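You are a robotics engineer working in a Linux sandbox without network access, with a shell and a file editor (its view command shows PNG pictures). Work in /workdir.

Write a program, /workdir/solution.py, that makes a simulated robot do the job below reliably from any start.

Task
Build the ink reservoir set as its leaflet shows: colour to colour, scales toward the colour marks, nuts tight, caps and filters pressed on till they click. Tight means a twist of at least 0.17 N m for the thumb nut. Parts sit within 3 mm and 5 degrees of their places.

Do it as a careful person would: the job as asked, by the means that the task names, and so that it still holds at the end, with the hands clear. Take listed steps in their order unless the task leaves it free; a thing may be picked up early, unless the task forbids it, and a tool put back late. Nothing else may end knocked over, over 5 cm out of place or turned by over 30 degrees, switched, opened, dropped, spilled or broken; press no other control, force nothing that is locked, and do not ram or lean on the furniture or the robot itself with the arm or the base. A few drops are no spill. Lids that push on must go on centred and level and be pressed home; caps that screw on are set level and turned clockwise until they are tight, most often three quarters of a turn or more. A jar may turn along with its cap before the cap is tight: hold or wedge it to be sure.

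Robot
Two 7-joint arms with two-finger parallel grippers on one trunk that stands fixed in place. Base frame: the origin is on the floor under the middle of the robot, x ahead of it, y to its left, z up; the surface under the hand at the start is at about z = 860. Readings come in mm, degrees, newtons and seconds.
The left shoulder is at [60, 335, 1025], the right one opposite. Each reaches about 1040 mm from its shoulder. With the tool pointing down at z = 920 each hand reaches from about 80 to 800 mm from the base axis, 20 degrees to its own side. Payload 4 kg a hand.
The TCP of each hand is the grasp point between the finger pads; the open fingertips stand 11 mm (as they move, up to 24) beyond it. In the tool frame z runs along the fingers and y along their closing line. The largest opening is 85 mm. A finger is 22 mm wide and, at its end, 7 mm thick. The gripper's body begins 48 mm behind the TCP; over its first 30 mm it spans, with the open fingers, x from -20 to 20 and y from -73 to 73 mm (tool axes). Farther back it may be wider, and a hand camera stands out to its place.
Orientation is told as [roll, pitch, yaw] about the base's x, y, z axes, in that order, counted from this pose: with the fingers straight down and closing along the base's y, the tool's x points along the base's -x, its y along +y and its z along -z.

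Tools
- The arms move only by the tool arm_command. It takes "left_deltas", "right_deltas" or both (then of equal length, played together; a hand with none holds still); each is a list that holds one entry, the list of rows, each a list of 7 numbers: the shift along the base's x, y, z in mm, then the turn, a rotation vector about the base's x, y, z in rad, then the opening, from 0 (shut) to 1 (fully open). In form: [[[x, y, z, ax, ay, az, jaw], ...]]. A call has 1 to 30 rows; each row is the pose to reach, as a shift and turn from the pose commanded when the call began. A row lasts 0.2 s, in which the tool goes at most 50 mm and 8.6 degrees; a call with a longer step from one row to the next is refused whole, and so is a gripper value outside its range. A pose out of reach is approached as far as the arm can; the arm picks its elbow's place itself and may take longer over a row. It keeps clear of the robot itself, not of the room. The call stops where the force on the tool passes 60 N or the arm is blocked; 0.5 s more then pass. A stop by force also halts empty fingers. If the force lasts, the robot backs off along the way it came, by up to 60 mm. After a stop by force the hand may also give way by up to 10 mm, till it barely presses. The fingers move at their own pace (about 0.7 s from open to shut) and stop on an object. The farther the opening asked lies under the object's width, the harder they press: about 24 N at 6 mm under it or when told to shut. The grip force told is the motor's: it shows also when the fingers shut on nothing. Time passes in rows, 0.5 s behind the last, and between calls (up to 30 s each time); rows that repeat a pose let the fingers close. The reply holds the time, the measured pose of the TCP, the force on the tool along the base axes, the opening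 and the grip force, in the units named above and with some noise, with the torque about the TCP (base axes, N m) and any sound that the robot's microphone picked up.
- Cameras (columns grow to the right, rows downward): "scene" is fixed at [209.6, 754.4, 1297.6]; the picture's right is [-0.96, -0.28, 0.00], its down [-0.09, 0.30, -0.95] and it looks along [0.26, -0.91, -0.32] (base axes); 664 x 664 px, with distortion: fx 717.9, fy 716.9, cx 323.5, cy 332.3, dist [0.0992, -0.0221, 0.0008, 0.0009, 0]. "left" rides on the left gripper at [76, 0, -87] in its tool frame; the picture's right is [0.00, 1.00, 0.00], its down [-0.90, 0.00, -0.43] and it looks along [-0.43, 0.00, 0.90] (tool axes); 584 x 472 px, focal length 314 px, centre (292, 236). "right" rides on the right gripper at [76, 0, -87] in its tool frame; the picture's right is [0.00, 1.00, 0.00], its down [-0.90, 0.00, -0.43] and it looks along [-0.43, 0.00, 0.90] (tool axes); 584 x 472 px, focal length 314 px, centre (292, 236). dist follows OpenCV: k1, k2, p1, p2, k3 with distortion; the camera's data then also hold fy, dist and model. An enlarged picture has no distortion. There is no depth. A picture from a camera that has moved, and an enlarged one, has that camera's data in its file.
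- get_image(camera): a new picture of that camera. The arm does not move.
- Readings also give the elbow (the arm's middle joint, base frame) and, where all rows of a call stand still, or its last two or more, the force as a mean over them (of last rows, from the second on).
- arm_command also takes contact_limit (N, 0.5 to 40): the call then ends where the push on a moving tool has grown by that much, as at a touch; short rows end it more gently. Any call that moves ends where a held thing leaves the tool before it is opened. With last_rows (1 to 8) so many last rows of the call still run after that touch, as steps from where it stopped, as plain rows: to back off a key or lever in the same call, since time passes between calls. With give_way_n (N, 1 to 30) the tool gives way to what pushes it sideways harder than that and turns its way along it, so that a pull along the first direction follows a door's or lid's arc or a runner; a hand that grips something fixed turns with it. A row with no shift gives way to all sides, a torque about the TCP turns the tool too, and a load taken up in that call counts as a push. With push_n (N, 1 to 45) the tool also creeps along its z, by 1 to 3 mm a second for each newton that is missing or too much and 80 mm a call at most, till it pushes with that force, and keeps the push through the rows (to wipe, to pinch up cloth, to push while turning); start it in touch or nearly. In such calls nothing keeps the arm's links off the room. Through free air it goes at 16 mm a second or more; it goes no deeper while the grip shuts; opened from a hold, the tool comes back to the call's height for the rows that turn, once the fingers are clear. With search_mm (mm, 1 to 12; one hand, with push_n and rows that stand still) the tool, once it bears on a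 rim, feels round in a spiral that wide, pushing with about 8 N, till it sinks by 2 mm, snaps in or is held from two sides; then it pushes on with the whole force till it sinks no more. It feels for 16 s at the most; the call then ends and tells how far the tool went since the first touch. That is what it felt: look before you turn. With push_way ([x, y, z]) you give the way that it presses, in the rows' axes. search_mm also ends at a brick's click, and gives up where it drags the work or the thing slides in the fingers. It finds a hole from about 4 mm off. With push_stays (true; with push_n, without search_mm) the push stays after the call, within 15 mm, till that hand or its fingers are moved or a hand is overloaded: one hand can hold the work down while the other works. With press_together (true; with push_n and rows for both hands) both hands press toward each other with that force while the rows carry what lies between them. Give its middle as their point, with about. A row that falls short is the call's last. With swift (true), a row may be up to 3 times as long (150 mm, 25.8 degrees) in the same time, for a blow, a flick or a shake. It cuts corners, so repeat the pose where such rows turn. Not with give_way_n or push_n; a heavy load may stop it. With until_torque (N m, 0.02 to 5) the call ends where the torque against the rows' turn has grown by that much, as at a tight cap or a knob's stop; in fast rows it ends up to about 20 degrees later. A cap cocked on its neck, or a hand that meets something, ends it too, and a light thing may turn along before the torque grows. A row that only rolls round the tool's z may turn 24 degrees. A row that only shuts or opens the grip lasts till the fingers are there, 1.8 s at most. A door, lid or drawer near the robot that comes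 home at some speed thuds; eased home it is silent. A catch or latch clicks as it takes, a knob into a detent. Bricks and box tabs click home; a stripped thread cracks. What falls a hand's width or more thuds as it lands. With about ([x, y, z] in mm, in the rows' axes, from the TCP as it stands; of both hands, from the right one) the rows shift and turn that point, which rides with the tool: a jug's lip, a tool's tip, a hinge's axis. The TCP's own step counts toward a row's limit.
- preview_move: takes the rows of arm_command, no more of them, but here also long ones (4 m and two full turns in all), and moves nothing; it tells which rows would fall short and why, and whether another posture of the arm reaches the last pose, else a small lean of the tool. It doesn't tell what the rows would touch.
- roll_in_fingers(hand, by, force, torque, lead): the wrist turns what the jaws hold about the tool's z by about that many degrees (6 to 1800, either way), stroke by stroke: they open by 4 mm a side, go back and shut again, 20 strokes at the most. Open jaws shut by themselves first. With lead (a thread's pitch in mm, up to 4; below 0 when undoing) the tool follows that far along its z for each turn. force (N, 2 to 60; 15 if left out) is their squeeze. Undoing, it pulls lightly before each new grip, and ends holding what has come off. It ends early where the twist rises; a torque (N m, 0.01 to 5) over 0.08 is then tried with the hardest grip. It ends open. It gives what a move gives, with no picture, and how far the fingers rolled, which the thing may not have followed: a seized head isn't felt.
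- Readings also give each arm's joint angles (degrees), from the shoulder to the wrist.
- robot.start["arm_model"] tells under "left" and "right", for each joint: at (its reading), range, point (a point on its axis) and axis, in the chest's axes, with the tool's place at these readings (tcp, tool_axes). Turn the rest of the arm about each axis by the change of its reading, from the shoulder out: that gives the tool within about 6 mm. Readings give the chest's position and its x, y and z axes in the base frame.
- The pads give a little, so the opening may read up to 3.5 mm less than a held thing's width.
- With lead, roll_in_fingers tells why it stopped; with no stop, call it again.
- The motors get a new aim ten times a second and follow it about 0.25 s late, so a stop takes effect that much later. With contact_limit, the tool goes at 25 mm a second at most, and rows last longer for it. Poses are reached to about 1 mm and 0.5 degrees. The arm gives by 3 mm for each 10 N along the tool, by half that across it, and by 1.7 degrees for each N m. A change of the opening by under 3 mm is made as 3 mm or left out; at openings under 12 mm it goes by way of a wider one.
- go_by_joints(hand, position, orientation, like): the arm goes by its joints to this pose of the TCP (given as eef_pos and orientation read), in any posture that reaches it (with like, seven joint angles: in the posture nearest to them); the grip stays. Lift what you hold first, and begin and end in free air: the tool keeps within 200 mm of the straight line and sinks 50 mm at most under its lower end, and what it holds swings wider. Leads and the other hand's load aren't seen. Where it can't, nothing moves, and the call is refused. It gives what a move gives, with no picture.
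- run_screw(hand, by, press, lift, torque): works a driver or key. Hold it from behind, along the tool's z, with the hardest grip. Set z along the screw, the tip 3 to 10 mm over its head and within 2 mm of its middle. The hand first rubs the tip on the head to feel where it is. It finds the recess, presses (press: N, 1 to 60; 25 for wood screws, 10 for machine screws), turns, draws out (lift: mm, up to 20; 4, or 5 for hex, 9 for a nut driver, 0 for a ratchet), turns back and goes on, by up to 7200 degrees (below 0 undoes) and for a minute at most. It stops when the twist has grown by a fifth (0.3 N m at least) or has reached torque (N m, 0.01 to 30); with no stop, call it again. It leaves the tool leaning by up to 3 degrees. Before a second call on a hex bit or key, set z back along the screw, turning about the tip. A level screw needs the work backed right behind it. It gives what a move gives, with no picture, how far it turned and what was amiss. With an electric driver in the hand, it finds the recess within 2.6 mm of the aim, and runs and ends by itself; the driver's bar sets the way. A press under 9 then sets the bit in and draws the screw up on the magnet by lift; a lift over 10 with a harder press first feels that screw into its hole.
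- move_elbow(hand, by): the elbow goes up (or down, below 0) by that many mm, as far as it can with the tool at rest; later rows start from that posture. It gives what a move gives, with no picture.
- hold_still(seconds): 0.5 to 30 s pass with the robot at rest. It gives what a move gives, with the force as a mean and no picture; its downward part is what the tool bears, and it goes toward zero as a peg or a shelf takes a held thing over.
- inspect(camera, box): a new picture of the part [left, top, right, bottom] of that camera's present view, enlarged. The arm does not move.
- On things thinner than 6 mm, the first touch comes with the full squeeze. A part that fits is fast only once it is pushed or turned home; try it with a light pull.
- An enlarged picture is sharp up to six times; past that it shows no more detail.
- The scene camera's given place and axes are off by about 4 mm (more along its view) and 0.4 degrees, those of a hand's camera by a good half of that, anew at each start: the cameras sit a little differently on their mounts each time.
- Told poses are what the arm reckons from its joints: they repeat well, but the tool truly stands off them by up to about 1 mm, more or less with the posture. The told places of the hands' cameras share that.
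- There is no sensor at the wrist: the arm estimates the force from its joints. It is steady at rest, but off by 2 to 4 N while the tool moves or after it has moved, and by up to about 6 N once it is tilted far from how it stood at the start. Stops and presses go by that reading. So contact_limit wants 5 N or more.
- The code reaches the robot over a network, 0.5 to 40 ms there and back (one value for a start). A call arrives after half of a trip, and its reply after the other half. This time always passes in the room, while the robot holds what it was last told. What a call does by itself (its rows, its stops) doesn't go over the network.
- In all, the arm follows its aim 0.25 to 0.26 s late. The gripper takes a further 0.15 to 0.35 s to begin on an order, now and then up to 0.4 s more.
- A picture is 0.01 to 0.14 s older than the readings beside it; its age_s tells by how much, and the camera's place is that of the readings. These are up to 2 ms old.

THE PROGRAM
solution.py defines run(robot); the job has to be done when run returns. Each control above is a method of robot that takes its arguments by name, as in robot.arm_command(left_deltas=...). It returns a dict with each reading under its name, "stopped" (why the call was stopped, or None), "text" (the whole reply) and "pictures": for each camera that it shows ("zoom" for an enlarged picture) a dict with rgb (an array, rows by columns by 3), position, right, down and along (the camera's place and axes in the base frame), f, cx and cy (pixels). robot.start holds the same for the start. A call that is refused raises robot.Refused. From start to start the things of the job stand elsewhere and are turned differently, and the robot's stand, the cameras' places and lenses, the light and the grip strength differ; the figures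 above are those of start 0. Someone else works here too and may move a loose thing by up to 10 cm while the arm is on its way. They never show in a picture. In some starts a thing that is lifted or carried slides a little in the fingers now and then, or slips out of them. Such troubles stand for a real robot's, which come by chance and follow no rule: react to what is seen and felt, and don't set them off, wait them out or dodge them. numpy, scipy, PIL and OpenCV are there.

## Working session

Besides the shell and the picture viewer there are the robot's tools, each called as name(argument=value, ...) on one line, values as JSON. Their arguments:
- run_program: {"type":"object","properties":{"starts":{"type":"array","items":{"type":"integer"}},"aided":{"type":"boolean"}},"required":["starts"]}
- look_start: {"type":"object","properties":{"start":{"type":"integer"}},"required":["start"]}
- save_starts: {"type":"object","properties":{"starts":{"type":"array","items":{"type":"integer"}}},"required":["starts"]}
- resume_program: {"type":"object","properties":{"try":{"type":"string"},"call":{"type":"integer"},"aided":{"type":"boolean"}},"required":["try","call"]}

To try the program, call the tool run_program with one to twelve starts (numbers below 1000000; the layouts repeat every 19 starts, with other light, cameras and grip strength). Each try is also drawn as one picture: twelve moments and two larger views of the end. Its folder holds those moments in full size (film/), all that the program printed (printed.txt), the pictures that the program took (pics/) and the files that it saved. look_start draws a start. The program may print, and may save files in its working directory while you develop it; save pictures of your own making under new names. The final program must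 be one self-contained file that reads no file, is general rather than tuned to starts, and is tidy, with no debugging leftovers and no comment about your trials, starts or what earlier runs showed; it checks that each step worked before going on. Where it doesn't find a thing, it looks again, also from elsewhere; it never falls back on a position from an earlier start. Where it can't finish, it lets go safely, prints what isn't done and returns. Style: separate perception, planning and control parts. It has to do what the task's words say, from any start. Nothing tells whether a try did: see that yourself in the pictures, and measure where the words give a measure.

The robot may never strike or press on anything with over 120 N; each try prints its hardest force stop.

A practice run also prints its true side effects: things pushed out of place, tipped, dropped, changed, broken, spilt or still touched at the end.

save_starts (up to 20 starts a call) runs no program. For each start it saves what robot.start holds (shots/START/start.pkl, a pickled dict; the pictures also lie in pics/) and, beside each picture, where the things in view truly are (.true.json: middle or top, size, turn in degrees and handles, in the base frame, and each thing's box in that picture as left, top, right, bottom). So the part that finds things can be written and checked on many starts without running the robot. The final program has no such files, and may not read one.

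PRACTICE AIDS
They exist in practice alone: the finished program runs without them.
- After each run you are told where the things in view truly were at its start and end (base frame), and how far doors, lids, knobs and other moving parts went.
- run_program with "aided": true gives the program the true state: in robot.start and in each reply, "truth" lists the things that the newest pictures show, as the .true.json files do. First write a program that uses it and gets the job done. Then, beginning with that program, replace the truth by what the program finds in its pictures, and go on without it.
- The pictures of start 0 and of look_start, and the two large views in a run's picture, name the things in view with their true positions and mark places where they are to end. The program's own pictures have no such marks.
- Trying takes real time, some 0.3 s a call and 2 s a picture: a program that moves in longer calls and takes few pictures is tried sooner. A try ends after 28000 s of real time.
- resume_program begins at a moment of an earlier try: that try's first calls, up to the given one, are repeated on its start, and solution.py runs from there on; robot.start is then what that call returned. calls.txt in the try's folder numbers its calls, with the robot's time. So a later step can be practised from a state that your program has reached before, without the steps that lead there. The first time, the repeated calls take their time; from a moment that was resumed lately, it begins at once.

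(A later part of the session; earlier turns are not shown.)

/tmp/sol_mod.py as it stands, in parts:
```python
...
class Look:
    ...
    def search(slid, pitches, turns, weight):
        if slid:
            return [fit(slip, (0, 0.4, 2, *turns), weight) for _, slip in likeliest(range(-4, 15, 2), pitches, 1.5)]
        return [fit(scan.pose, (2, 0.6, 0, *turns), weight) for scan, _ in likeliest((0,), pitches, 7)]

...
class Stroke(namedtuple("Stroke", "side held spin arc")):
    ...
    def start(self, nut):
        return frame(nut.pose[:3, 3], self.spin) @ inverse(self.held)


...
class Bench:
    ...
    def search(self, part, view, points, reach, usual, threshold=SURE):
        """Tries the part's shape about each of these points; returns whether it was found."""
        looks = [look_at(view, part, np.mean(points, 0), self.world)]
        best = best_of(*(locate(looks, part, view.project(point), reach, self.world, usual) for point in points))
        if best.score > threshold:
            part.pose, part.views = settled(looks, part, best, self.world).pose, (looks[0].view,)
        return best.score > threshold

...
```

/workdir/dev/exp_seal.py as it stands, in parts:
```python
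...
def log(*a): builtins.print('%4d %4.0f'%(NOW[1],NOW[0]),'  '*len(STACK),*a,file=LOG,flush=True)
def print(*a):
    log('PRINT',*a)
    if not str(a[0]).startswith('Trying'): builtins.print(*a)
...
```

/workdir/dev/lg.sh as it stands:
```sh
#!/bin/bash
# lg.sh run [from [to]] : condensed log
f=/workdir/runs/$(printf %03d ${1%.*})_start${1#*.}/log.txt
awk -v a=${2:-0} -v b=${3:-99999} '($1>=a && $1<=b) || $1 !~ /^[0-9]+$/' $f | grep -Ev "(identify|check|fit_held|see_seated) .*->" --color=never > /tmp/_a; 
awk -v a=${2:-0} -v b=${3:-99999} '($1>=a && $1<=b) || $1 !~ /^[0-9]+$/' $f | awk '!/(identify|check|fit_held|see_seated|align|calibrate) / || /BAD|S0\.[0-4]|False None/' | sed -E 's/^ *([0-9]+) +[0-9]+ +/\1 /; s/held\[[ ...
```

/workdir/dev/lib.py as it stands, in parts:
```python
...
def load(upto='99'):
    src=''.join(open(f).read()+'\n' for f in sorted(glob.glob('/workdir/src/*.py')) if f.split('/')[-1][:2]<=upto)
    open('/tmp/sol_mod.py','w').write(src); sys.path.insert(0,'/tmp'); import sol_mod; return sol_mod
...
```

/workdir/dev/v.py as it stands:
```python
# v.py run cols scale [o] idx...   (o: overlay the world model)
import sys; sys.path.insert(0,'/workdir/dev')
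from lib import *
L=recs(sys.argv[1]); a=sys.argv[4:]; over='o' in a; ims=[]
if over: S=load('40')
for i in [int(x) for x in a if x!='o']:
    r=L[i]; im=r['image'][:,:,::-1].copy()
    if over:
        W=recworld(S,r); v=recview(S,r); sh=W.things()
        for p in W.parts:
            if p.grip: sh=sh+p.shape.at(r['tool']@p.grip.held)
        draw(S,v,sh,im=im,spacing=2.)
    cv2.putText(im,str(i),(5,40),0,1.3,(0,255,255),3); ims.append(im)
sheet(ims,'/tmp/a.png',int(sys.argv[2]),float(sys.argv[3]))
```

```bash
cd /workdir; python3 - <<'E'
import pickle,numpy as np
for s in (21,27,33,19,23):
    J=pickle.load(open(f'runs/033_start{s}/joints.pkl','rb'))
    print(s)
    for j in J[:3]: print('  ',j)
for s in range(19):
    d=pickle.load(open(f'shots/{s}/start.pkl','rb'))
    print(s,d['left_eef_pos'],d['left_joint angles'],'|',d['right_eef_pos'],d['right_joint angles'])
import json
print(json.dumps(d['arm_model'],default=lambda x:np.asarray(x).tolist()))
print([k for k in d])
E
```

```text
21
   (3, 'right', [119.0, -51.3, 56.7, 86.6, 47.2, 117.3, 175.4], [404.5, -397.7, 1132.8], [0.2, -0.4, 44.1])
   (4, 'right', [118.9, -51.1, 56.6, 87.0, 47.4, 117.3, 175.7], [404.0, -398.0, 1132.8], [-0.3, -0.2, 44.5])
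   (5, 'right', [118.9, -51.1, 56.6, 87.3, 47.3, 117.1, 175.5], [403.3, -397.2, 1131.9], [-0.3, -0.2, 44.5])
27
   (3, 'right', [126.5, -56.1, 57.0, 88.8, 52.0, 117.4, 175.1], [427.8, -373.7, 1104.4], [-0.2, -0.3, 50.3])
   (4, 'right', [126.6, -56.1, 56.9, 88.9, 52.0, 117.4, 175.4], [427.2, -372.6, 1104.6], [-0.2, -0.2, 50.8])
   (5, 'right', [126.6, -56.2, 57.0, 89.1, 52.0, 117.3, 175.3], [427.4, -372.8, 1103.6], [-0.2, -0.2, 50.8])
33
   (3, 'right', [123.4, -53.9, 57.1, 87.5, 49.9, 117.5, 175.4], [418.4, -385.1, 1117.6], [0.1, -0.1, 47.6])
   (4, 'right', [123.3, -53.9, 56.9, 88.0, 49.9, 117.2, 175.4], [418.2, -383.5, 1117.1], [-0.1, -0.4, 47.9])
   (5, 'right', [123.2, -54.0, 56.6, 88.1, 49.9, 117.3, 175.7], [417.1, -384.1, 1116.9], [-0.1, -0.4, 48.4])
19
   (3, 'right', [-62.1, 23.6, -54.0, 80.5, 19.1, 85.5, 78.7], [439.6, -521.1, 1079.9], [0.0, -0.2, -110.2])
   (4, 'left', [37.2, 44.8, 3.6, 43.4, 3.1, 84.1, 144.9], [606.3, -28.1, 1027.7], [0.2, -9.6, 0.2])
   (5, 'left', [37.2, 44.6, 3.6, 43.9, 3.2, 83.7, 144.9], [605.7, -27.9, 1027.7], [0.1, -9.7, 0.2])
23
   (3, 'right', [10.1, 5.3, 17.9, 82.7, -7.8, 98.1, 132.1], [386.7, -326.8, 1150.3], [-0.1, 8.4, -55.1])
   (4, 'right', [-2.2, 16.9, 33.8, 82.5, -9.1, 83.6, 106.0], [440.1, -520.1, 1080.2], [-0.2, -0.2, -110.0])
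   (5, 'left', [35.7, 44.2, -0.2, 43.7, 6.1, 84.0, 144.0], [605.6, -25.6, 1032.9], [0.1, -10.0, -0.1])
0 [433.0, 155.2, 1125.4] [0.0, 16.5, -35.3, 75.6, 9.4, 90.8, 146.0] | [413.2, -202.0, 1144.3] [-22.1, 14.8, -56.2, 78.0, 12.3, 93.5, 147.5]
1 [431.6, 156.2, 1128.0] [0.1, 16.2, -34.8, 75.3, 9.0, 91.2, 146.4] | [398.9, -228.8, 1136.7] [-40.7, 19.4, -80.2, 82.7, 19.1, 93.7, 142.3]
2 [371.5, 58.8, 1186.2] [37.4, 14.6, -5.1, 63.8, 1.3, 101.6, 138.0] | [310.3, -213.8, 1208.1] [85.6, -9.1, 49.6, 81.9, 7.2, 103.9, 145.4]
3 [445.2, 114.4, 1107.8] [7.7, 20.7, -32.8, 73.0, 11.0, 89.4, 141.1] | [405.8, -216.0, 1116.6] [-36.6, 21.2, -78.3, 84.6, 20.6, 90.8, 139.5]
4 [450.5, 92.3, 1087.2] [17.1, 21.6, -21.8, 73.7, 7.9, 86.2, 142.0] | [382.1, -255.6, 1156.0] [-41.4, 7.1, -61.6, 82.6, 6.2, 93.9, 160.4]
5 [347.5, 144.4, 1209.3] [31.0, 5.1, -1.9, 71.1, 0.2, 103.8, 147.1] | [384.4, -251.7, 1124.4] [-51.5, 20.1, -89.2, 87.9, 20.1, 91.7, 143.1]
6 [362.4, 100.6, 1154.6] [34.6, 9.2, -3.0, 76.5, 0.5, 94.3, 142.5] | [407.8, -212.5, 1127.3] [-23.8, 12.7, -53.7, 82.6, 10.2, 89.7, 150.7]
7 [364.9, 90.1, 1161.1] [28.3, 10.9, -12.6, 73.5, 2.4, 95.9, 139.6] | [361.4, -284.3, 1201.0] [108.0, -19.2, 71.1, 80.0, 18.8, 105.5, 147.4]
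8 [459.8, 7.2, 1156.1] [35.6, 30.1, -7.4, 46.2, 3.8, 103.9, 138.9] | [355.3, -292.5, 1203.2] [105.6, -20.2, 68.1, 80.4, 19.5, 106.5, 147.0]
9 [440.6, 128.8, 1121.9] [8.4, 18.4, -28.7, 72.8, 8.7, 91.0, 144.4] | [396.7, -233.1, 1127.1] [-43.5, 23.8, -88.3, 84.9, 23.9, 93.9, 137.0]
10 [541.7, 36.4, 1087.3] [25.1, 37.8, -15.7, 46.3, 9.7, 96.9, 143.7] | [368.8, -274.6, 1139.0] [118.1, -30.1, 68.0, 91.0, 28.3, 99.9, 132.2]
11 [368.1, 77.7, 1170.6] [40.1, 11.9, 1.3, 70.2, -0.2, 97.9, 141.2] | [399.1, -229.2, 1123.0] [-42.1, 24.2, -87.5, 85.2, 24.3, 93.3, 136.3]
12 [455.9, 59.2, 1162.4] [25.9, 25.0, -15.9, 53.9, 6.8, 101.8, 141.0] | [341.2, -307.3, 1173.8] [109.6, -31.3, 58.5, 88.3, 27.5, 107.3, 133.4]
13 [448.1, 102.0, 1087.4] [14.0, 21.0, -24.8, 75.0, 8.6, 85.9, 142.0] | [387.6, -247.4, 1128.4] [-49.4, 21.4, -89.6, 86.6, 21.5, 93.0, 141.0]
14 [369.6, 67.4, 1163.9] [39.2, 13.0, -1.2, 70.0, 0.3, 97.0, 139.6] | [390.1, -243.8, 1178.8] [124.5, -16.4, 88.7, 79.6, 16.7, 100.3, 147.3]
15 [369.6, 66.6, 1175.2] [30.6, 13.8, -13.7, 67.3, 3.3, 99.1, 136.9] | [393.7, -238.9, 1115.9] [-43.7, 15.4, -75.6, 87.7, 15.0, 88.4, 148.0]
16 [457.3, 49.3, 1143.5] [25.0, 25.9, -19.2, 56.6, 8.4, 98.6, 138.7] | [412.1, -472.7, 1151.5] [26.8, 13.4, 65.0, 78.7, -12.2, 95.3, -143.5]
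17 [354.6, 124.5, 1193.7] [32.4, 7.0, -2.8, 71.8, 0.4, 101.2, 144.9] | [396.0, -233.2, 1125.6] [-43.3, 21.6, -84.9, 85.2, 21.5, 92.7, 139.9]
18 [338.2, 166.3, 1176.5] [19.0, 1.9, -11.8, 80.7, 0.4, 97.4, 149.1] | [420.3, -186.2, 1139.9] [-13.2, 14.9, -47.2, 76.8, 10.9, 92.9, 147.5]
{"left": {"at": [18.96, 1.92, -11.81, 80.71, 0.41, 97.45, 149.11], "range": [[-175.0, 175.0], [-126.0, 126.0], [-175.0, 175.0], [2.0, 145.0], [-175.0, 175.0], [-117.0, 117.0], [-175.0, 175.0]], "point": [[60.0, 330.0, -128.4], [61.7, 335.1, 0.0], [70.5, 338.8, 210.3], [73.9, 331.0, 420.6], [248.3, 220.0, 447.5], [338.6, 166.2, 461.1], [338.4, 166.1, 293.7]], "axis": [[0.0, 0.0, -1.0], [0.325, 0.9457, 0.0], [0.0317, -0.0109, 0.9994], [0.5115, 0.8592, -0.0069], [0.8526, -0.5065, 0.1289], [0.5107, 0.8597, 0.0003], [-0.0005, 0.0006, -1.0]], "slides": [false, false, false, false, false, false, false], "tcp": [338.3, 166.2, 151.6], "tool_axes": [[-1.0, -0.0031, 0.0005], [-0.0031, 1.0, 0.0006], [-0.0005, 0.0006, -1.0]]}, "right": {"at": [-13.16, 14.92, -47.23, 76.85, 10.88, 92.87, 147.48], "range": [[-175.0, 175.0], [-126.0, 126.0], [-175.0, 175.0], [2.0, 145.0], [-175.0, 175.0], [-117.0, 117.0], [-175.0, 175.0]], "point": [[60.0, -330.0, -128.4], [58.8, -335.2, 0.0], [110.1, -353.8, 203.3], [159.4, -360.8, 407.8], [331.4, -243.6, 419.4], [420.5, -186.5, 424.6], [420.3, -186.3, 257.2]], "axis": [[0.0, 0.0, 1.0], [0.2276, 0.9738, 0.0], [-0.2506, 0.0586, -0.9663], [-0.5362, 0.8226, 0.189], [-0.8419, -0.5374, -0.0497], [-0.5381, 0.8429, 0.0005], [0.0005, -0.0003, 1.0]], "slides": [false, false, false, false, false, false, false], "tcp": [420.3, -186.3, 115.1], "tool_axes": [[-1.0, -0.0006, 0.0005], [-0.0006, 1.0, 0.0003], [-0.0005, 0.0003, -1.0]]}}
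['stopped', 'text', 'time_s', 'left_eef_pos', 'left_orientation', 'left_wrist_force', 'left_ft_torque', 'left_grip_width', 'left_grip_force', 'left_joint angles', 'left_elbow', 'right_eef_pos', 'right_orientation', 'right_wrist_force', 'right_ft_torque', 'right_grip_width', 'right_grip_force', 'right_joint angles', 'right_elbow', 'chest position', 'chest axes', 'pictures', 'arm_model']
```

```bash
cd /workdir; grep -n "reach" runs/033_start22/log.txt | head -3 | cut -c1-220; n=$(grep -m1 "out of reach" runs/033_start22/log.txt | awk '{print $1}'); dev/lg.sh 33.22 $((n-25)) $((n+8)) | cut -c1-230; python3 - <<E
import pickle,numpy as np
J=pickle.load(open(f'runs/033_start22/joints.pkl','rb'))
for j in J:
    if $n-25<j[0]<$n+4: print(j)
E
```

```text
278: 782 1252    TXT right hand out of reach, approached as far as the arm can: row 3 (row 3: joint 6 at its end (1 is at the shoulder); short by 1.0 mm and 3.0 degrees)
279: 783 1253    TXT right hand out of reach, approached as far as the arm can: row 1 (row 1: joint 4, 6 at its end (1 is at the shoulder); short by 2.0 mm and 4.0 degrees)
280: 784 1253    TXT right hand out of reach, approached as far as the arm can: row 1 (row 1: joint 4, 6 at its end (1 is at the shoulder); short by 2.0 mm and 4.0 degrees)
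761 lower 887.9 10 -> 0.4 at[351.9,40.8,888.3]^0.3 w29.9 F1.8 T0.22 
768 fit_held black filler cap -> S0.34 [-4.5,-0.5,26.1]^27.3 err[5,-0.5,-46.6] tilt2 BAD w18 #193 
770 fit_held black filler cap -> S0.32 [4,-0.8,28.1]^3 err[-0.5,-0.5,-47.4] tilt2 BAD w18 #194 
775 lower 970 10 -> 4.9 at[585.6,25,974.9]^0.3 w18 F6.6 T0.23 
776 push 17 -> None at[587.5,25.7,974.9]^0.1 w17.6 F8.5 T0.05 (28.7s)
780 fit_held black filler cap -> S0.39 [-5.7,-5.8,26.2]^26.3 err[4.7,-5.9,-45.8] tilt2 BAD w17.6 #196 
782 TXT right hand out of reach,approached as far as the arm can: row 3 (row 3: joint 6 at its end (1 is at the shoulder); short by 1 mm and 3 degrees)
783 TXT right hand out of reach,approached as far as the arm can: row 1 (row 1: joint 4,6 at its end (1 is at the shoulder); short by 2 mm and 4 degrees)
784 TXT right hand out of reach,approached as far as the arm can: row 1 (row 1: joint 4,6 at its end (1 is at the shoulder); short by 2 mm and 4 degrees)
784 PRINT Trying again: the right arm does not reach its place.
784 > put_down black filler cap
785 TXT right hand out of reach,approached as far as the arm can: row 1 (row 1: joint 4,6 at its end (1 is at the shoulder); short by 16 mm and 0 degrees)
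786 TXT right hand out of reach,approached as far as the arm can: row 1 (row 1: joint 4,6 at its end (1 is at the shoulder); short by 8 mm and 0 degrees)
787 TXT right hand out of reach,approached as far as the arm can: row 1 (row 1: joint 4,6 at its end (1 is at the shoulder); short by 8 mm and 0 degrees)
788 TXT right hand out of reach,approached as far as the arm can: row 1 (row 1: joint 4,6 at its end (1 is at the shoulder); short by 8 mm and 0 degrees)
788 PRINT Still holding the black filler cap: the right arm does not reach its place.
788 > put_down black filler cap
789 TXT right hand out of reach,approached as far as the arm can: row 1 (row 1: joint 4,6 at its end (1 is at the shoulder); short by 16 mm and 0 degrees)
790 TXT right hand out of reach,approached as far as the arm can: row 1 (row 1: joint 4,6 at its end (1 is at the shoulder); short by 8 mm and 0 degrees)
(759, 'right', [33.9, 32.9, -27.6, 92.8, 16.9, 58.6, 113.5], [350.7, 41.5, 908.0], [0.1, 0.2, 0.1])
(760, 'right', [34.3, 32.8, -27.4, 92.7, 17.3, 58.7, 113.1], [351.3, 40.9, 908.1], [-0.2, -0.2, 0.1])
(761, 'right', [34.6, 34.3, -26.8, 94.4, 18.3, 55.8, 112.3], [351.3, 40.3, 888.3], [-0.2, -0.2, 0.1])
(762, 'right', [34.6, 34.3, -26.8, 94.4, 18.3, 55.8, 112.3], [351.3, 40.4, 888.3], [-0.2, -0.2, 0.1])
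(763, 'right', [34.6, 34.3, -26.8, 94.4, 18.3, 55.8, 112.3], [351.3, 40.4, 888.3], [-0.2, -0.2, 0.1])
(765, 'right', [33.7, 32.0, -28.1, 91.7, 17.0, 60.6, 113.5], [351.5, 40.3, 920.6], [-0.2, -0.2, 0.1])
(767, 'right', [28.3, 51.7, -23.9, 31.7, 18.9, 98.5, 138.2], [584.9, 27.5, 1027.3], [0.0, -0.2, -1.1])
(769, 'right', [26.4, 51.3, -24.4, 40.4, 18.5, 90.9, 137.0], [583.6, 25.7, 987.8], [0.2, 0.2, -1.1])
(772, 'right', [26.5, 51.6, -24.2, 40.7, 18.9, 90.2, 136.9], [586.6, 25.7, 982.4], [-0.1, -0.2, -1.1])
(773, 'right', [26.0, 51.5, -24.4, 41.0, 18.6, 90.1, 137.2], [586.4, 23.6, 982.2], [0.2, 0.2, -1.1])
(774, 'right', [26.4, 51.3, -24.2, 41.3, 18.9, 89.9, 136.9], [585.5, 24.5, 982.1], [-0.1, -0.2, -1.1])
(775, 'right', [26.1, 51.2, -24.3, 42.9, 19.0, 88.4, 136.5], [585.0, 24.5, 974.9], [-0.1, -0.3, -1.1])
(776, 'right', [26.0, 51.7, -24.5, 42.0, 19.0, 88.9, 136.6], [586.9, 25.2, 974.9], [0.1, -0.1, -1.2])
(777, 'right', [26.2, 52.1, -24.5, 39.8, 19.2, 91.1, 137.7], [588.7, 22.6, 981.9], [-0.3, 0.2, -0.7])
(778, 'right', [26.4, 52.0, -24.5, 38.8, 19.1, 92.0, 137.8], [588.5, 22.6, 987.5], [-0.3, 0.2, -0.7])
(779, 'right', [26.4, 52.1, -24.5, 38.9, 19.1, 92.0, 137.8], [588.6, 22.5, 987.2], [-0.3, 0.2, -0.7])
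(782, 'right', [29.7, 66.1, -24.3, 8.0, 17.0, 114.7, 143.9], [590.8, 25.4, 984.6], [0.0, 10.0, -0.7])
(783, 'right', [29.7, 66.1, -24.4, 8.1, 17.0, 114.7, 143.9], [590.8, 25.4, 984.6], [0.0, 10.1, -0.7])
(784, 'right', [29.7, 66.1, -24.4, 8.1, 17.0, 114.7, 143.9], [590.8, 25.4, 984.8], [0.1, 10.0, -0.7])
(785, 'right', [29.7, 66.1, -24.4, 8.1, 17.0, 114.7, 143.9], [590.8, 25.4, 984.7], [0.1, 10.0, -0.7])
```

```bash
cd /workdir; grep -n "black filler cap\|black vent" runs/033_start22/log.txt | sed -E 's/^[0-9]+: *([0-9]+) +[0-9]+ +/\1 /; s/\.0([],^ ])/\1/g; s/, /,/g' | awk '$1<785' | cut -c1-200
```

```text
75 identify [502.8,-7.2,873] -> None black vent filter [495.4,-10.7,866.1]^0 err[0.4,0.3,0] tilt0 #44 
80 identify [702.7,-22.7,867] -> None black filler cap [701.6,-22.2,860.1]^0 err[-1.4,-0.2,-0] tilt0 #49 
84 check black filler cap -> True [704.2,-21.6,857.9]^1.6 n2 err[1.4,0.4,-2.2] tilt0 #51 
91 check black vent filter -> True [494.8,-11,866.1]^0 n2 err[-0.2,0,0] tilt0 #55 
242 > free black filler cap
242 > set_aside black filler cap
242 plan black filler cap -> T3.5 right held[1.1,-0,30.7]^10 pick[701,-22,888,0,-8,0] place[350,41,891,0,-10,0]  (4.8s)
249 check black filler cap -> True [704.4,-22.2,860.1]^0 n1 err[1.4,-0.2,-0] tilt0 #106 (3.8s)
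257 fit_held black filler cap -> S0.71 [2.4,0.3,30.5]^14.2 err[1.1,-0.4,0.7] tilt0 w20.9 #108 
257 > put_down black filler cap T3.5 right held[1.1,-0,30.7]^10 pick[701,-22,888,0,-8,0] place[350,41,891,0,-10,0]
259 fit_held black filler cap -> S0.75 [2.4,0.3,30.2]^14.2 err[1.3,0,0.8] tilt0 w20.9 #109 
261 fit_held black filler cap -> S0.71 [2.4,0.2,30.2]^14.2 err[1.4,-0.3,0.9] tilt1 w20.9 #110 
263 fit_held black filler cap -> S0.66 [2.4,-0,30.3]^14.2 err[1.7,-0.4,0.7] tilt0 w20.9 #111 
271 check black filler cap -> True [355.1,41.4,860.1]^0 n1 err[1.1,0.4,-0] tilt0 #112 
309 check black filler cap -> True [353.5,42,860.1]^0 n2 err[-0.5,1,-0] tilt0 #123 
751 plan black filler cap -> T4.4 right held[-3,0,27.8]^0 pick[351,42,888,0,0,0] place[586,27,970,-1,0,0]  (3.7s)
757 check black filler cap -> True [354.8,41.4,860.1]^0 n2 err[0.8,0.4,-0] tilt0 #189 
764 fit_held black filler cap -> S0.58 [-2.7,0.2,27.8]^0 err[0.7,0.1,0.4] tilt0 w20.9 #191 
766 fit_held black filler cap -> S0.71 [-2.7,0.3,28]^0 err[0.9,0,-0.5] tilt0 w20.9 #192 
768 fit_held black filler cap -> S0.34 [-4.5,-0.5,26.1]^27.3 err[5,-0.5,-46.6] tilt2 BAD w18 #193 
770 fit_held black filler cap -> S0.32 [4,-0.8,28.1]^3 err[-0.5,-0.5,-47.4] tilt2 BAD w18 #194 
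771 align black filler cap black -> [0.7,-1.6,0]^0  
780 fit_held black filler cap -> S0.39 [-5.7,-5.8,26.2]^26.3 err[4.7,-5.9,-45.8] tilt2 BAD w17.6 #196 
781 align black filler cap black -> [-0.7,-1.3,0]^0  
784 > put_down black filler cap
```

```bash
cd /workdir; python3 dev/v.py 33.22 3 0.7 192 193 194 196 2>&1 | tail -3; sed -n 760,772p runs/033_start22/calls.txt; python3 - <<'E'
import pickle
R=pickle.load(open('runs/033_start22/log.pkl','rb'))
for i in (191,192,193,194,195,196):
    r=R[i]; print(i,r['call'],r['tool'][:3,3].round(1),r['width'],[ (t['centre'],t['tilt']) for t in r['truth'] if t['name']=='black filler cap'])
E
```

```text
760 1213.7 s arm_command
761 1215.8 s arm_command
762 1217.2 s arm_command
763 1217.9 s arm_command
764 1218.0 s inspect
765 1219.3 s arm_command
766 1219.3 s inspect
767 1222.9 s arm_command
768 1222.9 s inspect
769 1225.0 s arm_command
770 1225.0 s inspect
771 1226.0 s inspect
772 1227.0 s arm_command
191 764 [351.9  40.9 888.3] 20.9 [([354.0, 41.0, 867.0], 0)]
192 766 [352.1  40.8 920.6] 20.9 [([354.0, 41.0, 900.0], 0)]
193 768 [ 585.5   28.  1027.3] 18.0 [([582.0, 28.0, 1054.0], 2)]
194 770 [584.2  26.2 987.8] 18.0 [([581.0, 26.0, 1014.0], 2)]
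195 771 [584.2  26.2 987.8] 18.0 [([582.0, 27.0, 1014.0], 2)]
196 780 [589.2  23.  987.2] 17.6 [([587.0, 23.0, 1013.0], 2)]
```

View /tmp/a.png

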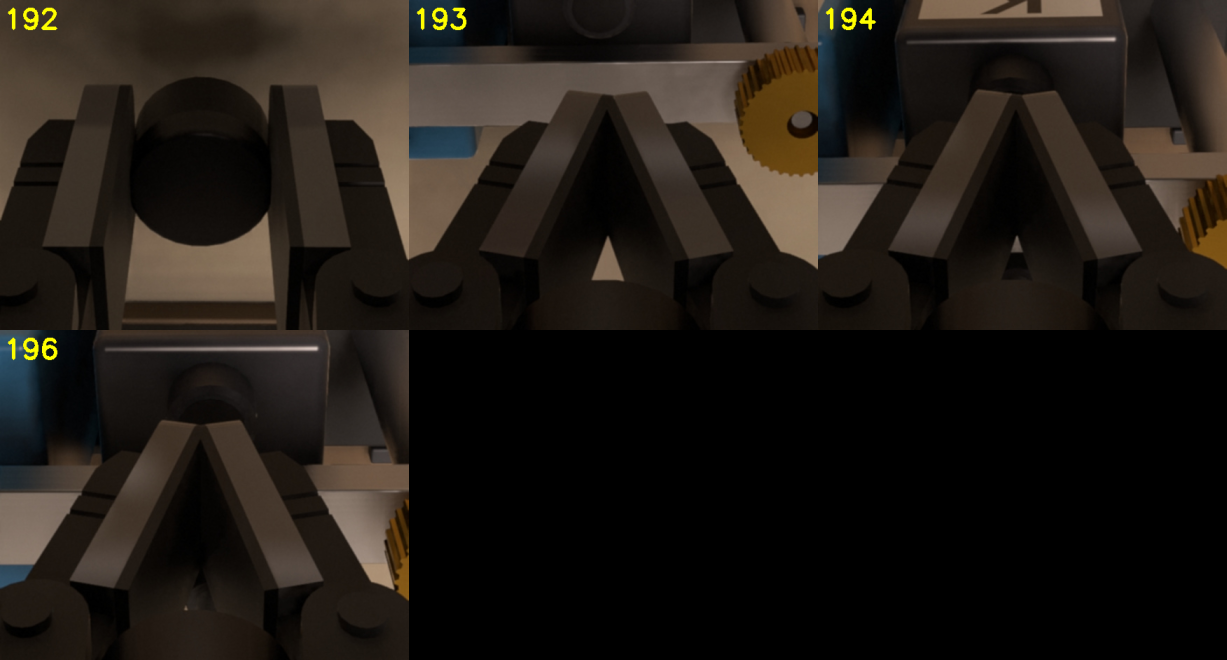

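```bash
cd /workdir; python3 - <<'E'
import re,glob,collections
D=collections.defaultdict(list)
for f in sorted(glob.glob('runs/03[0-3]_start*/log.txt')):
    first=None
    for l in open(f):
        if ' lower ' in l and ' 10 ->' in l and first is None: pass
        m=re.search(r'fit_held (.*?) -> S([\d.]+).* w([\d.-]+) #',l)
        if ' plan ' in l or '> advance' in l: first=None
        if m:
            k=m[1].split()[-1]; w=float(m[3])
            if first is None: first=w
            D[k].append((round(w-first,1),f[5:16],l.split()[0],m[2],'BAD' in l))
for k,v in D.items():
    print(k,len(v),[x for x in v if abs(x[0])>0.6][:14])
    print('   low score, not bad',sum(float(x[3])<0.45 and not x[4] for x in v),'low bad',sum(float(x[3])<0.45 and x[4] for x in v),'high bad',[(x[1:4]) for x in v if float(x[3])>=0.45 and x[4]][:8])
E
```

```text
seal 436 []
   low score, not bad 3 low bad 0 high bad [('032_start12', '144', '0.70'), ('032_start12', '146', '0.75'), ('032_start12', '148', '0.79'), ('032_start12', '150', '0.81'), ('032_start12', '211', '0.83'), ('032_start13', '232', '0.73'), ('033_start28', '247', '0.64')]
reservoir 235 []
   low score, not bad 0 low bad 4 high bad [('033_start22', '350', '0.72'), ('033_start23', '300', '0.82'), ('033_start23', '357', '0.50'), ('033_start23', '359', '0.79'), ('033_start23', '361', '0.77'), ('033_start23', '363', '0.68'), ('033_start28', '329', '0.70'), ('033_start28', '461', '0.52')]
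cap 218 [(-2.9, '033_start22', '768', '0.34', True), (-2.9, '033_start22', '770', '0.32', True), (-3.3, '033_start22', '780', '0.39', True)]
   low score, not bad 0 low bad 3 high bad []
nut 109 []
   low score, not bad 1 low bad 0 high bad [('032_start12', '277', '0.77'), ('032_start12', '279', '0.83'), ('032_start12', '281', '0.70'), ('032_start12', '283', '0.83')]
bar 90 []
   low score, not bad 1 low bad 0 high bad [('032_start12', '447', '0.52'), ('032_start12', '449', '0.56'), ('032_start12', '451', '0.61'), ('032_start12', '453', '0.56'), ('032_start12', '455', '0.56'), ('032_start12', '482', '0.71'), ('032_start12', '484', '0.72'), ('032_start12', '486', '0.71')]
filter 195 []
   low score, not bad 0 low bad 0 high bad []
```

```bash
cd /workdir; grep -n "pink vent\|STOP" runs/033_start29/log.txt | sed -E 's/^[0-9]+: *([0-9]+) +[0-9]+ +/\1 /; s/\.0([],^ ])/\1/g; s/, /,/g' | cut -c1-180 | head -50
```

```text
70 identify [689.4,0.3,866.9] -> None pink vent filter [687.2,0.1,860]^0  #38 
75 check pink vent filter -> True [687,-0.4,860]^0 n2  #41 
141 STOP stopped in row 5 (left hand): it sank and bears again,or is held from two sides
201 STOP stopped in row 5 (right hand): it sank and bears again,or is held from two sides
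239 > free pink vent filter
239 > set_aside pink vent filter
239 plan pink vent filter -> T1.2 left held[-1.4,-0,32.2]^10 pick[683,0,892,180,10,0] place[307,38,892,0,10,0]  
245 check pink vent filter -> False None n0  #97 
247 identify [769,-4,866.9] -> None pink vent filter [766.7,-3.7,859.9]^0  #99 
247 > free pink vent filter
247 > set_aside pink vent filter
247 plan pink vent filter -> T15.8 left held[-1.5,-0,34.9]^35 pick[748,-4,889,180,35,0] place[322,38,889,0,35,0]  (10.9s)
250 STOP stopped in row 3 (left hand): the force on the tool passed its limit at 60 N (the readings are from after the stop)
250 > free pink vent filter
250 > set_aside pink vent filter
250 plan pink vent filter -> T16.3 left held[-4.5,-0,34.9]^35 pick[750,-4,891,180,35,0] place[319,38,891,0,35,0]  (9.2s)
253 STOP stopped in row 3 (left hand): the force on the tool passed its limit at 60 N (the readings are from after the stop)
253 > free pink vent filter
253 > set_aside pink vent filter
253 plan pink vent filter -> T16.3 right held[-1.5,-0,34.9]^35 pick[748,-4,889,-180,35,0] place[322,38,889,0,35,0]  (6.4s)
257 STOP stopped in row 3 (right hand): the arm was blocked (hand on something outside)
257 > free pink vent filter
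257 > set_aside pink vent filter
257 plan pink vent filter -> T16.6 right held[-5.3,-0,36.2]^35 pick[750,-4,893,-180,35,0] place[319,38,893,0,35,0]  (12.0s)
260 STOP stopped in row 3 (right hand): the arm was blocked (hand on something outside)
260 > free pink vent filter
260 > set_aside pink vent filter
260 plan pink vent filter -> T15.8 right held[-1.5,-0,34.9]^35 pick[748,-4,889,-180,35,0] place[322,38,889,0,35,0]  (9.5s)
266 STOP stopped in row 3 (right hand): the arm was blocked (hand on something outside)
266 > free pink vent filter
266 > set_aside pink vent filter
266 plan pink vent filter -> T16.3 right held[-4.5,-0,34.9]^35 pick[750,-4,891,-180,35,0] place[319,38,891,0,35,0]  (8.7s)
269 STOP stopped in row 3 (right hand): the arm was blocked (hand on something outside)
566 STOP stopped in row 4 (left hand): the torque grew by the amount asked
713 STOP stopped in row 3 (right hand): the torque grew by the amount asked
886 STOP stopped in row 5 (right hand): it sank and bears again,or is held from two sides
978 STOP stopped in row 5 (right hand): it sank and bears again,or is held from two sides
1006 STOP stopped in row 5 (right hand): it sank and bears again,or is held from two sides
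1012 plan pink vent filter -> T14.4 left held[-7.5,-0,34.9]^35 pick[753,-4,893,180,35,0] place[626,-63,985,76,35,0]  (10.6s)
1016 STOP stopped in row 3 (left hand): the arm was blocked (hand on something outside)
1016 plan pink vent filter -> T15.5 left held[-8.3,-0,36.2]^35 pick[753,-4,894,180,35,0] place[626,-63,986,76,35,0]  (13.9s)
1019 STOP stopped in row 3 (left hand): the arm was blocked (hand on something outside)
1019 plan pink vent filter -> T15.8 right held[-8.3,-0,36.2]^35 pick[753,-4,894,-180,35,0] place[616,-64,986,-239,35,0]  (14.4s)
1024 STOP stopped in row 3 (right hand): the arm was blocked (hand on something outside)
1024 plan pink vent filter -> T13.8 right held[-7.5,-0,34.9]^35 pick[753,-4,893,-180,35,0] place[616,-64,985,-239,35,0]  (8.2s)
1027 STOP stopped in row 3 (right hand): the arm was blocked (hand on something outside)
1027 plan pink vent filter -> T14.4 left held[-7.5,-0,34.9]^35 pick[753,-4,893,180,35,0] place[626,-63,985,76,35,0]  (9.7s)
1031 STOP stopped in row 3 (left hand): the arm was blocked (hand on something outside)
1031 plan pink vent filter -> T15.5 left held[-8.3,-0,36.2]^35 pick[753,-4,894,180,35,0] place[626,-63,986,76,35,0]  (13.6s)
1034 STOP stopped in row 3 (left hand): the arm was blocked (hand on something outside)
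```

```bash
cd /workdir; python3 - <<'E'
import pickle,numpy as np
J=pickle.load(open('runs/033_start29/joints.pkl','rb'))
for j in J:
    if 246<j[0]<262 or 1012<j[0]<1020: print(j)
R=pickle.load(open('runs/033_start29/log.pkl','rb'))
print(R[99]['tray'][:3,3], R[99]['tray'][:2,0])
print([(i,r['call']) for i,r in enumerate(R) if 240<r['call']<275])
E
python3 dev/v.py 33.29 3 0.7 96 98 99; ls runs/033_start29/film
```

```text
(248, 'left', [32.9, 55.6, 13.7, 24.8, -6.9, 91.3, -26.6], [681.6, -0.9, 1011.5], [-0.1, 10.0, 179.9])
(249, 'left', [42.0, 46.1, 21.4, 54.8, 2.8, 50.3, -32.5], [748.4, -3.9, 1012.9], [0.0, 35.1, -179.8])
(250, 'left', [42.7, 48.1, 21.7, 60.5, 3.1, 43.0, -34.1], [748.5, -3.5, 963.1], [-0.1, 35.2, -179.8])
(251, 'left', [41.9, 46.2, 21.2, 55.0, 3.0, 50.1, -32.6], [749.1, -3.3, 1011.0], [0.0, 35.1, -179.8])
(252, 'left', [41.8, 46.4, 21.2, 54.4, 2.9, 50.4, -32.5], [750.6, -3.4, 1012.2], [-0.1, 35.1, -179.8])
(253, 'left', [42.4, 48.2, 21.3, 60.1, 3.2, 43.2, -34.1], [749.4, -3.6, 963.7], [0.0, 35.1, -179.9])
(254, 'left', [41.7, 46.3, 20.9, 54.5, 3.1, 50.4, -32.6], [749.5, -4.4, 1012.2], [0.0, 35.1, -179.9])
(255, 'left', [-27.3, 15.4, -0.4, 82.2, -0.2, 82.2, 97.0], [439.2, 520.4, 1079.3], [-0.2, 0.2, 110.0])
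(256, 'right', [38.9, 45.5, 15.0, 55.1, 8.6, 50.2, -34.9], [749.7, -1.6, 1012.2], [0.0, 35.0, 180.0])
(257, 'right', [42.1, 46.2, 18.5, 66.4, 10.6, 36.1, -40.5], [748.0, -1.7, 960.7], [-1.0, 38.4, 179.0])
(258, 'right', [41.0, 43.8, 17.4, 61.1, 10.1, 43.2, -37.9], [750.3, -2.9, 1011.0], [-1.1, 38.4, 178.9])
(259, 'right', [38.8, 45.2, 15.2, 54.6, 8.4, 50.6, -34.4], [752.0, -2.9, 1019.1], [-0.1, 35.3, -180.0])
(260, 'right', [43.1, 46.5, 19.5, 65.9, 10.8, 36.1, -41.0], [749.3, 2.6, 964.1], [-0.6, 39.2, 179.3])
(261, 'right', [41.2, 44.5, 17.9, 60.1, 9.9, 43.6, -37.9], [753.6, -1.5, 1010.2], [-0.7, 38.6, 179.1])
(1013, 'right', [-35.0, 16.3, -11.8, 81.2, 3.4, 83.0, 93.4], [440.8, -519.2, 1080.5], [-0.2, -0.1, -109.9])
(1014, 'left', [-31.2, 15.7, -5.9, 81.8, 1.5, 82.4, 95.4], [439.9, 519.8, 1080.4], [-0.2, 0.1, 109.9])
(1015, 'left', [38.4, 45.9, 14.0, 52.5, 9.3, 52.2, -34.9], [752.9, -2.2, 1020.3], [-0.1, 35.0, 179.9])
(1016, 'left', [42.4, 47.1, 18.1, 63.9, 11.8, 38.1, -41.5], [750.9, -5.5, 964.1], [0.2, 38.6, -179.4])
(1017, 'left', [40.8, 44.7, 16.5, 57.8, 10.7, 45.7, -38.5], [753.8, -6.1, 1018.7], [1.1, 38.5, -178.8])
(1018, 'left', [38.7, 46.2, 14.4, 52.0, 9.1, 52.8, -34.9], [752.5, -3.5, 1020.7], [-0.4, 34.9, 179.8])
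(1019, 'left', [42.5, 46.8, 18.6, 64.9, 11.6, 37.1, -41.6], [750.6, -2.8, 964.2], [0.5, 38.9, -179.0])
[603.37813465 -50.43020005 870.93169781] [0.99999214 0.00396511]
[(97, 245), (98, 246), (99, 247)]
00_0s.png
01_58s.png
02_107s.png
03_175s.png
04_280s.png
05_460s.png
06_746s.png
07_919s.png
08_1138s.png
09_1408s.png
10_1754s.png
11_2142s.png
```

View /workdir/runs/033_start29/film.png

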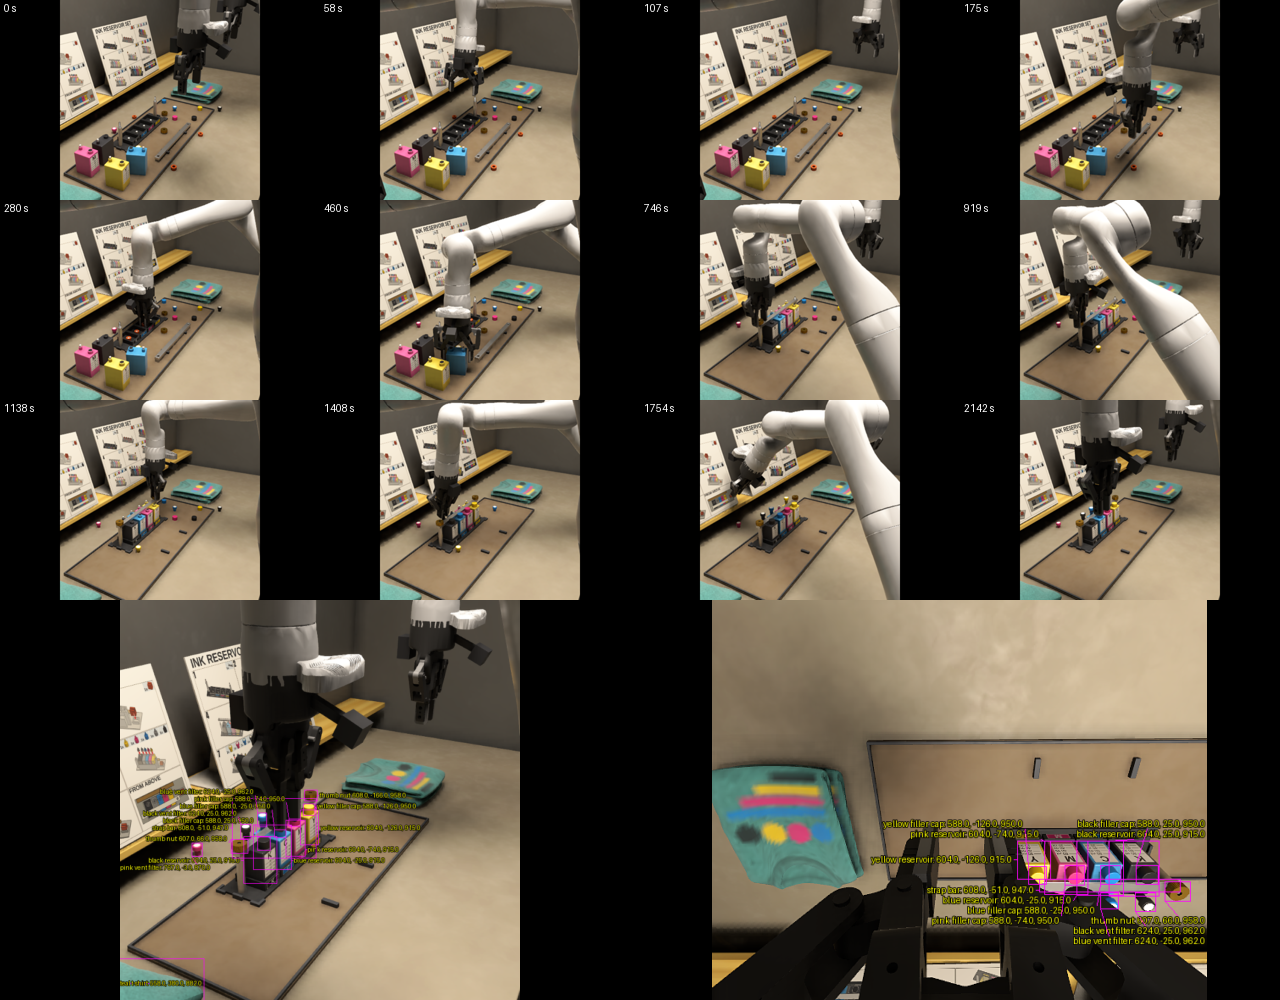

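```bash
cd /workdir; n=$(grep -m1 "60 N" runs/033_start23/log.txt | awk '{print $1}'); dev/lg.sh 33.23 $((n-30)) $((n+25)) | cut -c1-200; python3 - <<E
import pickle,numpy as np
J=pickle.load(open(f'runs/033_start23/joints.pkl','rb'))
for j in J:
    if $n-5<j[0]<$n+3: print(j)
E
```

```text
131 lower 900.4 10 -> 5.4 at[605.1,23.8,905.8]^0.2 w15.2 F7.4 T-0.15 
132 STOP stopped in row 5 (left hand): it sank and bears again,or is held from two sides
132 push 12 -> None at[604.3,24,899.7]^0.2 w18 F0.6 T-0.08 (3.7s)
136 see_seated port seal -> S0.35 [603.5,25.7,871.1]^0 err[-0.5,2.7,-5] tilt29 BAD #69 
142 see_seated port seal -> S0.32 [603.3,23.7,871]^0 err[-0.7,0.7,-5] tilt29 BAD #70 
146 see_seated port seal -> S0.27 [606,23.7,871.1]^0 err[2,0.7,-5] tilt29 BAD #71 
150 PRINT Trying again: the port seal is not on its seat.
150 > advance port seal
150 > press port seal
159 lower 901.3 8 -> 11.4 at[604,25.1,912.7]^0.4 w0 F1.6 T-0.15 (3.1s)
160 STOP stopped in row 5 (left hand): the force on the tool passed its limit at 60 N (the readings are from after the stop)
160 push 30 3 -> None at[604.6,25,905.6]^0.5 w0 F0 T-0.13 
163 > advance port seal [blue,pink,yellow]
163 plan port seal -> T6.1 left 10 pick[683,229,888,180,10,0] place[603,-22,899,90,10,0]  
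163 plan port seal -> T6.7 right 0 pick[691,-138,888,-15,0,0] place[603,-29,899,-90,0,0]  
163 plan port seal -> T5.2 right 0 pick[440,-321,894,-180,0,0] place[603,-26,899,-270,0,0]  
176 lower 893.6 10 -> -0.6 at[440,-320.9,893]^0.1 w27.6 F0.7 T0 
(156, 'left', [29.0, 49.0, -0.9, 54.2, 0.8, 76.7, 90.3], [603.3, 23.6, 919.1], [0.0, -0.1, 60.0])
(157, 'left', [28.9, 49.0, -0.9, 54.2, 0.8, 76.8, 90.3], [603.5, 24.0, 919.6], [0.0, -0.1, 60.0])
(158, 'left', [28.8, 49.3, -1.0, 54.7, 0.9, 76.0, 90.3], [603.9, 24.7, 913.3], [0.0, -0.1, 60.0])
(159, 'left', [28.8, 49.1, -1.1, 55.3, 1.1, 75.3, 90.1], [604.0, 25.1, 912.7], [-0.2, -0.3, 60.1])
(160, 'left', [28.8, 49.4, -1.2, 56.1, 1.3, 74.1, 89.8], [604.6, 25.0, 905.6], [-0.4, -0.3, 60.3])
(161, 'left', [28.7, 48.4, -1.4, 53.5, 1.4, 77.6, 89.8], [605.1, 25.4, 930.1], [-0.5, -0.3, 60.3])
(162, 'left', [28.7, 48.4, -1.4, 53.5, 1.4, 77.6, 89.8], [605.1, 25.4, 930.2], [-0.5, -0.3, 60.3])
```

```bash
cd /workdir; n=$(grep -m1 "cannot be set" runs/033_start28/log.txt | awk '{print $1}'); awk -v a=$((n-22)) -v b=$((n+30)) '$1>=a && $1<=b' runs/033_start28/log.txt | sed -E 's/^ *([0-9]+) +[0-9]+ +/\1 /; s/\.0([],^ ])/\1/g; s/, /,/g' | cut -c1-190
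```

```text
307 lower 888.6 6 -> -0.1 at[356.8,-50.9,888.5]^10.1 w20.7 F-0.2 T0.15 
311 check pink filler cap -> True [351.8,-51.1,859.4]^0.2 n1 err[-1.2,-0.1,-0.8] tilt0 #118 
311 > advance reservoir
311 plan black reservoir -> T0.5 left held[-6.3,0,55.7]^10 pick[615,130,921,264,10,0] place[602,21,927,270,10,0]  
318 check black reservoir -> True [614.1,133,865.6]^0 n3 err[-1.9,-2,-0.5] tilt0 #119 (6.6s)
320 check yellow reservoir -> True [503,212.8,865.6]^0 n1 err[-3,-2.2,-0.5] tilt0 #121 (14.4s)
324 lower 921.4 10 -> 0.6 at[614,128.7,922]^9.8 w66.6 F0.9 T-0.04 
327 fit_held black reservoir -> S0.53 [-5.4,-0.2,55.7]^9 err[-1.8,-2.1,-0] tilt0 w56.1 #122 (3.5s)
329 fit_held black reservoir -> S0.70 [-29.9,-0.8,44.1]^31.9 err[-2.3,-14.2,1] tilt0 BAD w56.1 #123 
329 PRINT Trying again: the black reservoir cannot be set down as it is held.
329 > put_down black reservoir
332 fit_held black reservoir -> S0.64 [-2.6,-1.9,54.7]^9.5 err[-2.7,-2.3,-1.9] tilt22 w56.1 #124 
332 PRINT Still holding the black reservoir: there is no way to carry the black reservoir.
332 > put_down black reservoir
332 PRINT Still holding the black reservoir: there is no way to carry the black reservoir.
333 lower 915.2 6 -> 2 at[300.3,127.9,917.2]^31.9 w56.1 F2 T0.22 (6.1s)
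337 check black reservoir -> False None n0  #125 (5.0s)
337 > advance reservoir
337 plan blue reservoir -> T0.6 left held[-6.3,0,55.7]^10 pick[498,113,921,272,10,0] place[602,-22,927,90,10,0]  
344 check blue reservoir -> True [497.3,115.6,865.6]^0 n3 err[-1.6,-1.4,-0.5] tilt0 #126 (3.8s)
346 check yellow reservoir -> False None n0  #128 (9.0s)
348 lower 921.4 10 -> 0.1 at[497.7,111.3,921.5]^9.9 w67.7 F2.4 T-0.03 
351 fit_held blue reservoir -> S0.72 [-5.5,-0.9,55.8]^9.7 err[-1.1,-1.7,-0.2] tilt0 w56.1 #129 
353 fit_held blue reservoir -> S0.56 [-5.9,-1.2,55.6]^10.1 err[-1.2,-1.3,-0] tilt0 w56.1 #130 
356 fit_held blue reservoir -> S0.77 [-4.5,0.4,57.5]^8.6 err[-1.6,0.9,-2.8] tilt0 w56.1 #131 
358 fit_held blue reservoir -> S0.78 [-4.3,0.4,57.8]^8.4 err[-1.3,1,-2.2] tilt1 w56.1 #132 
```

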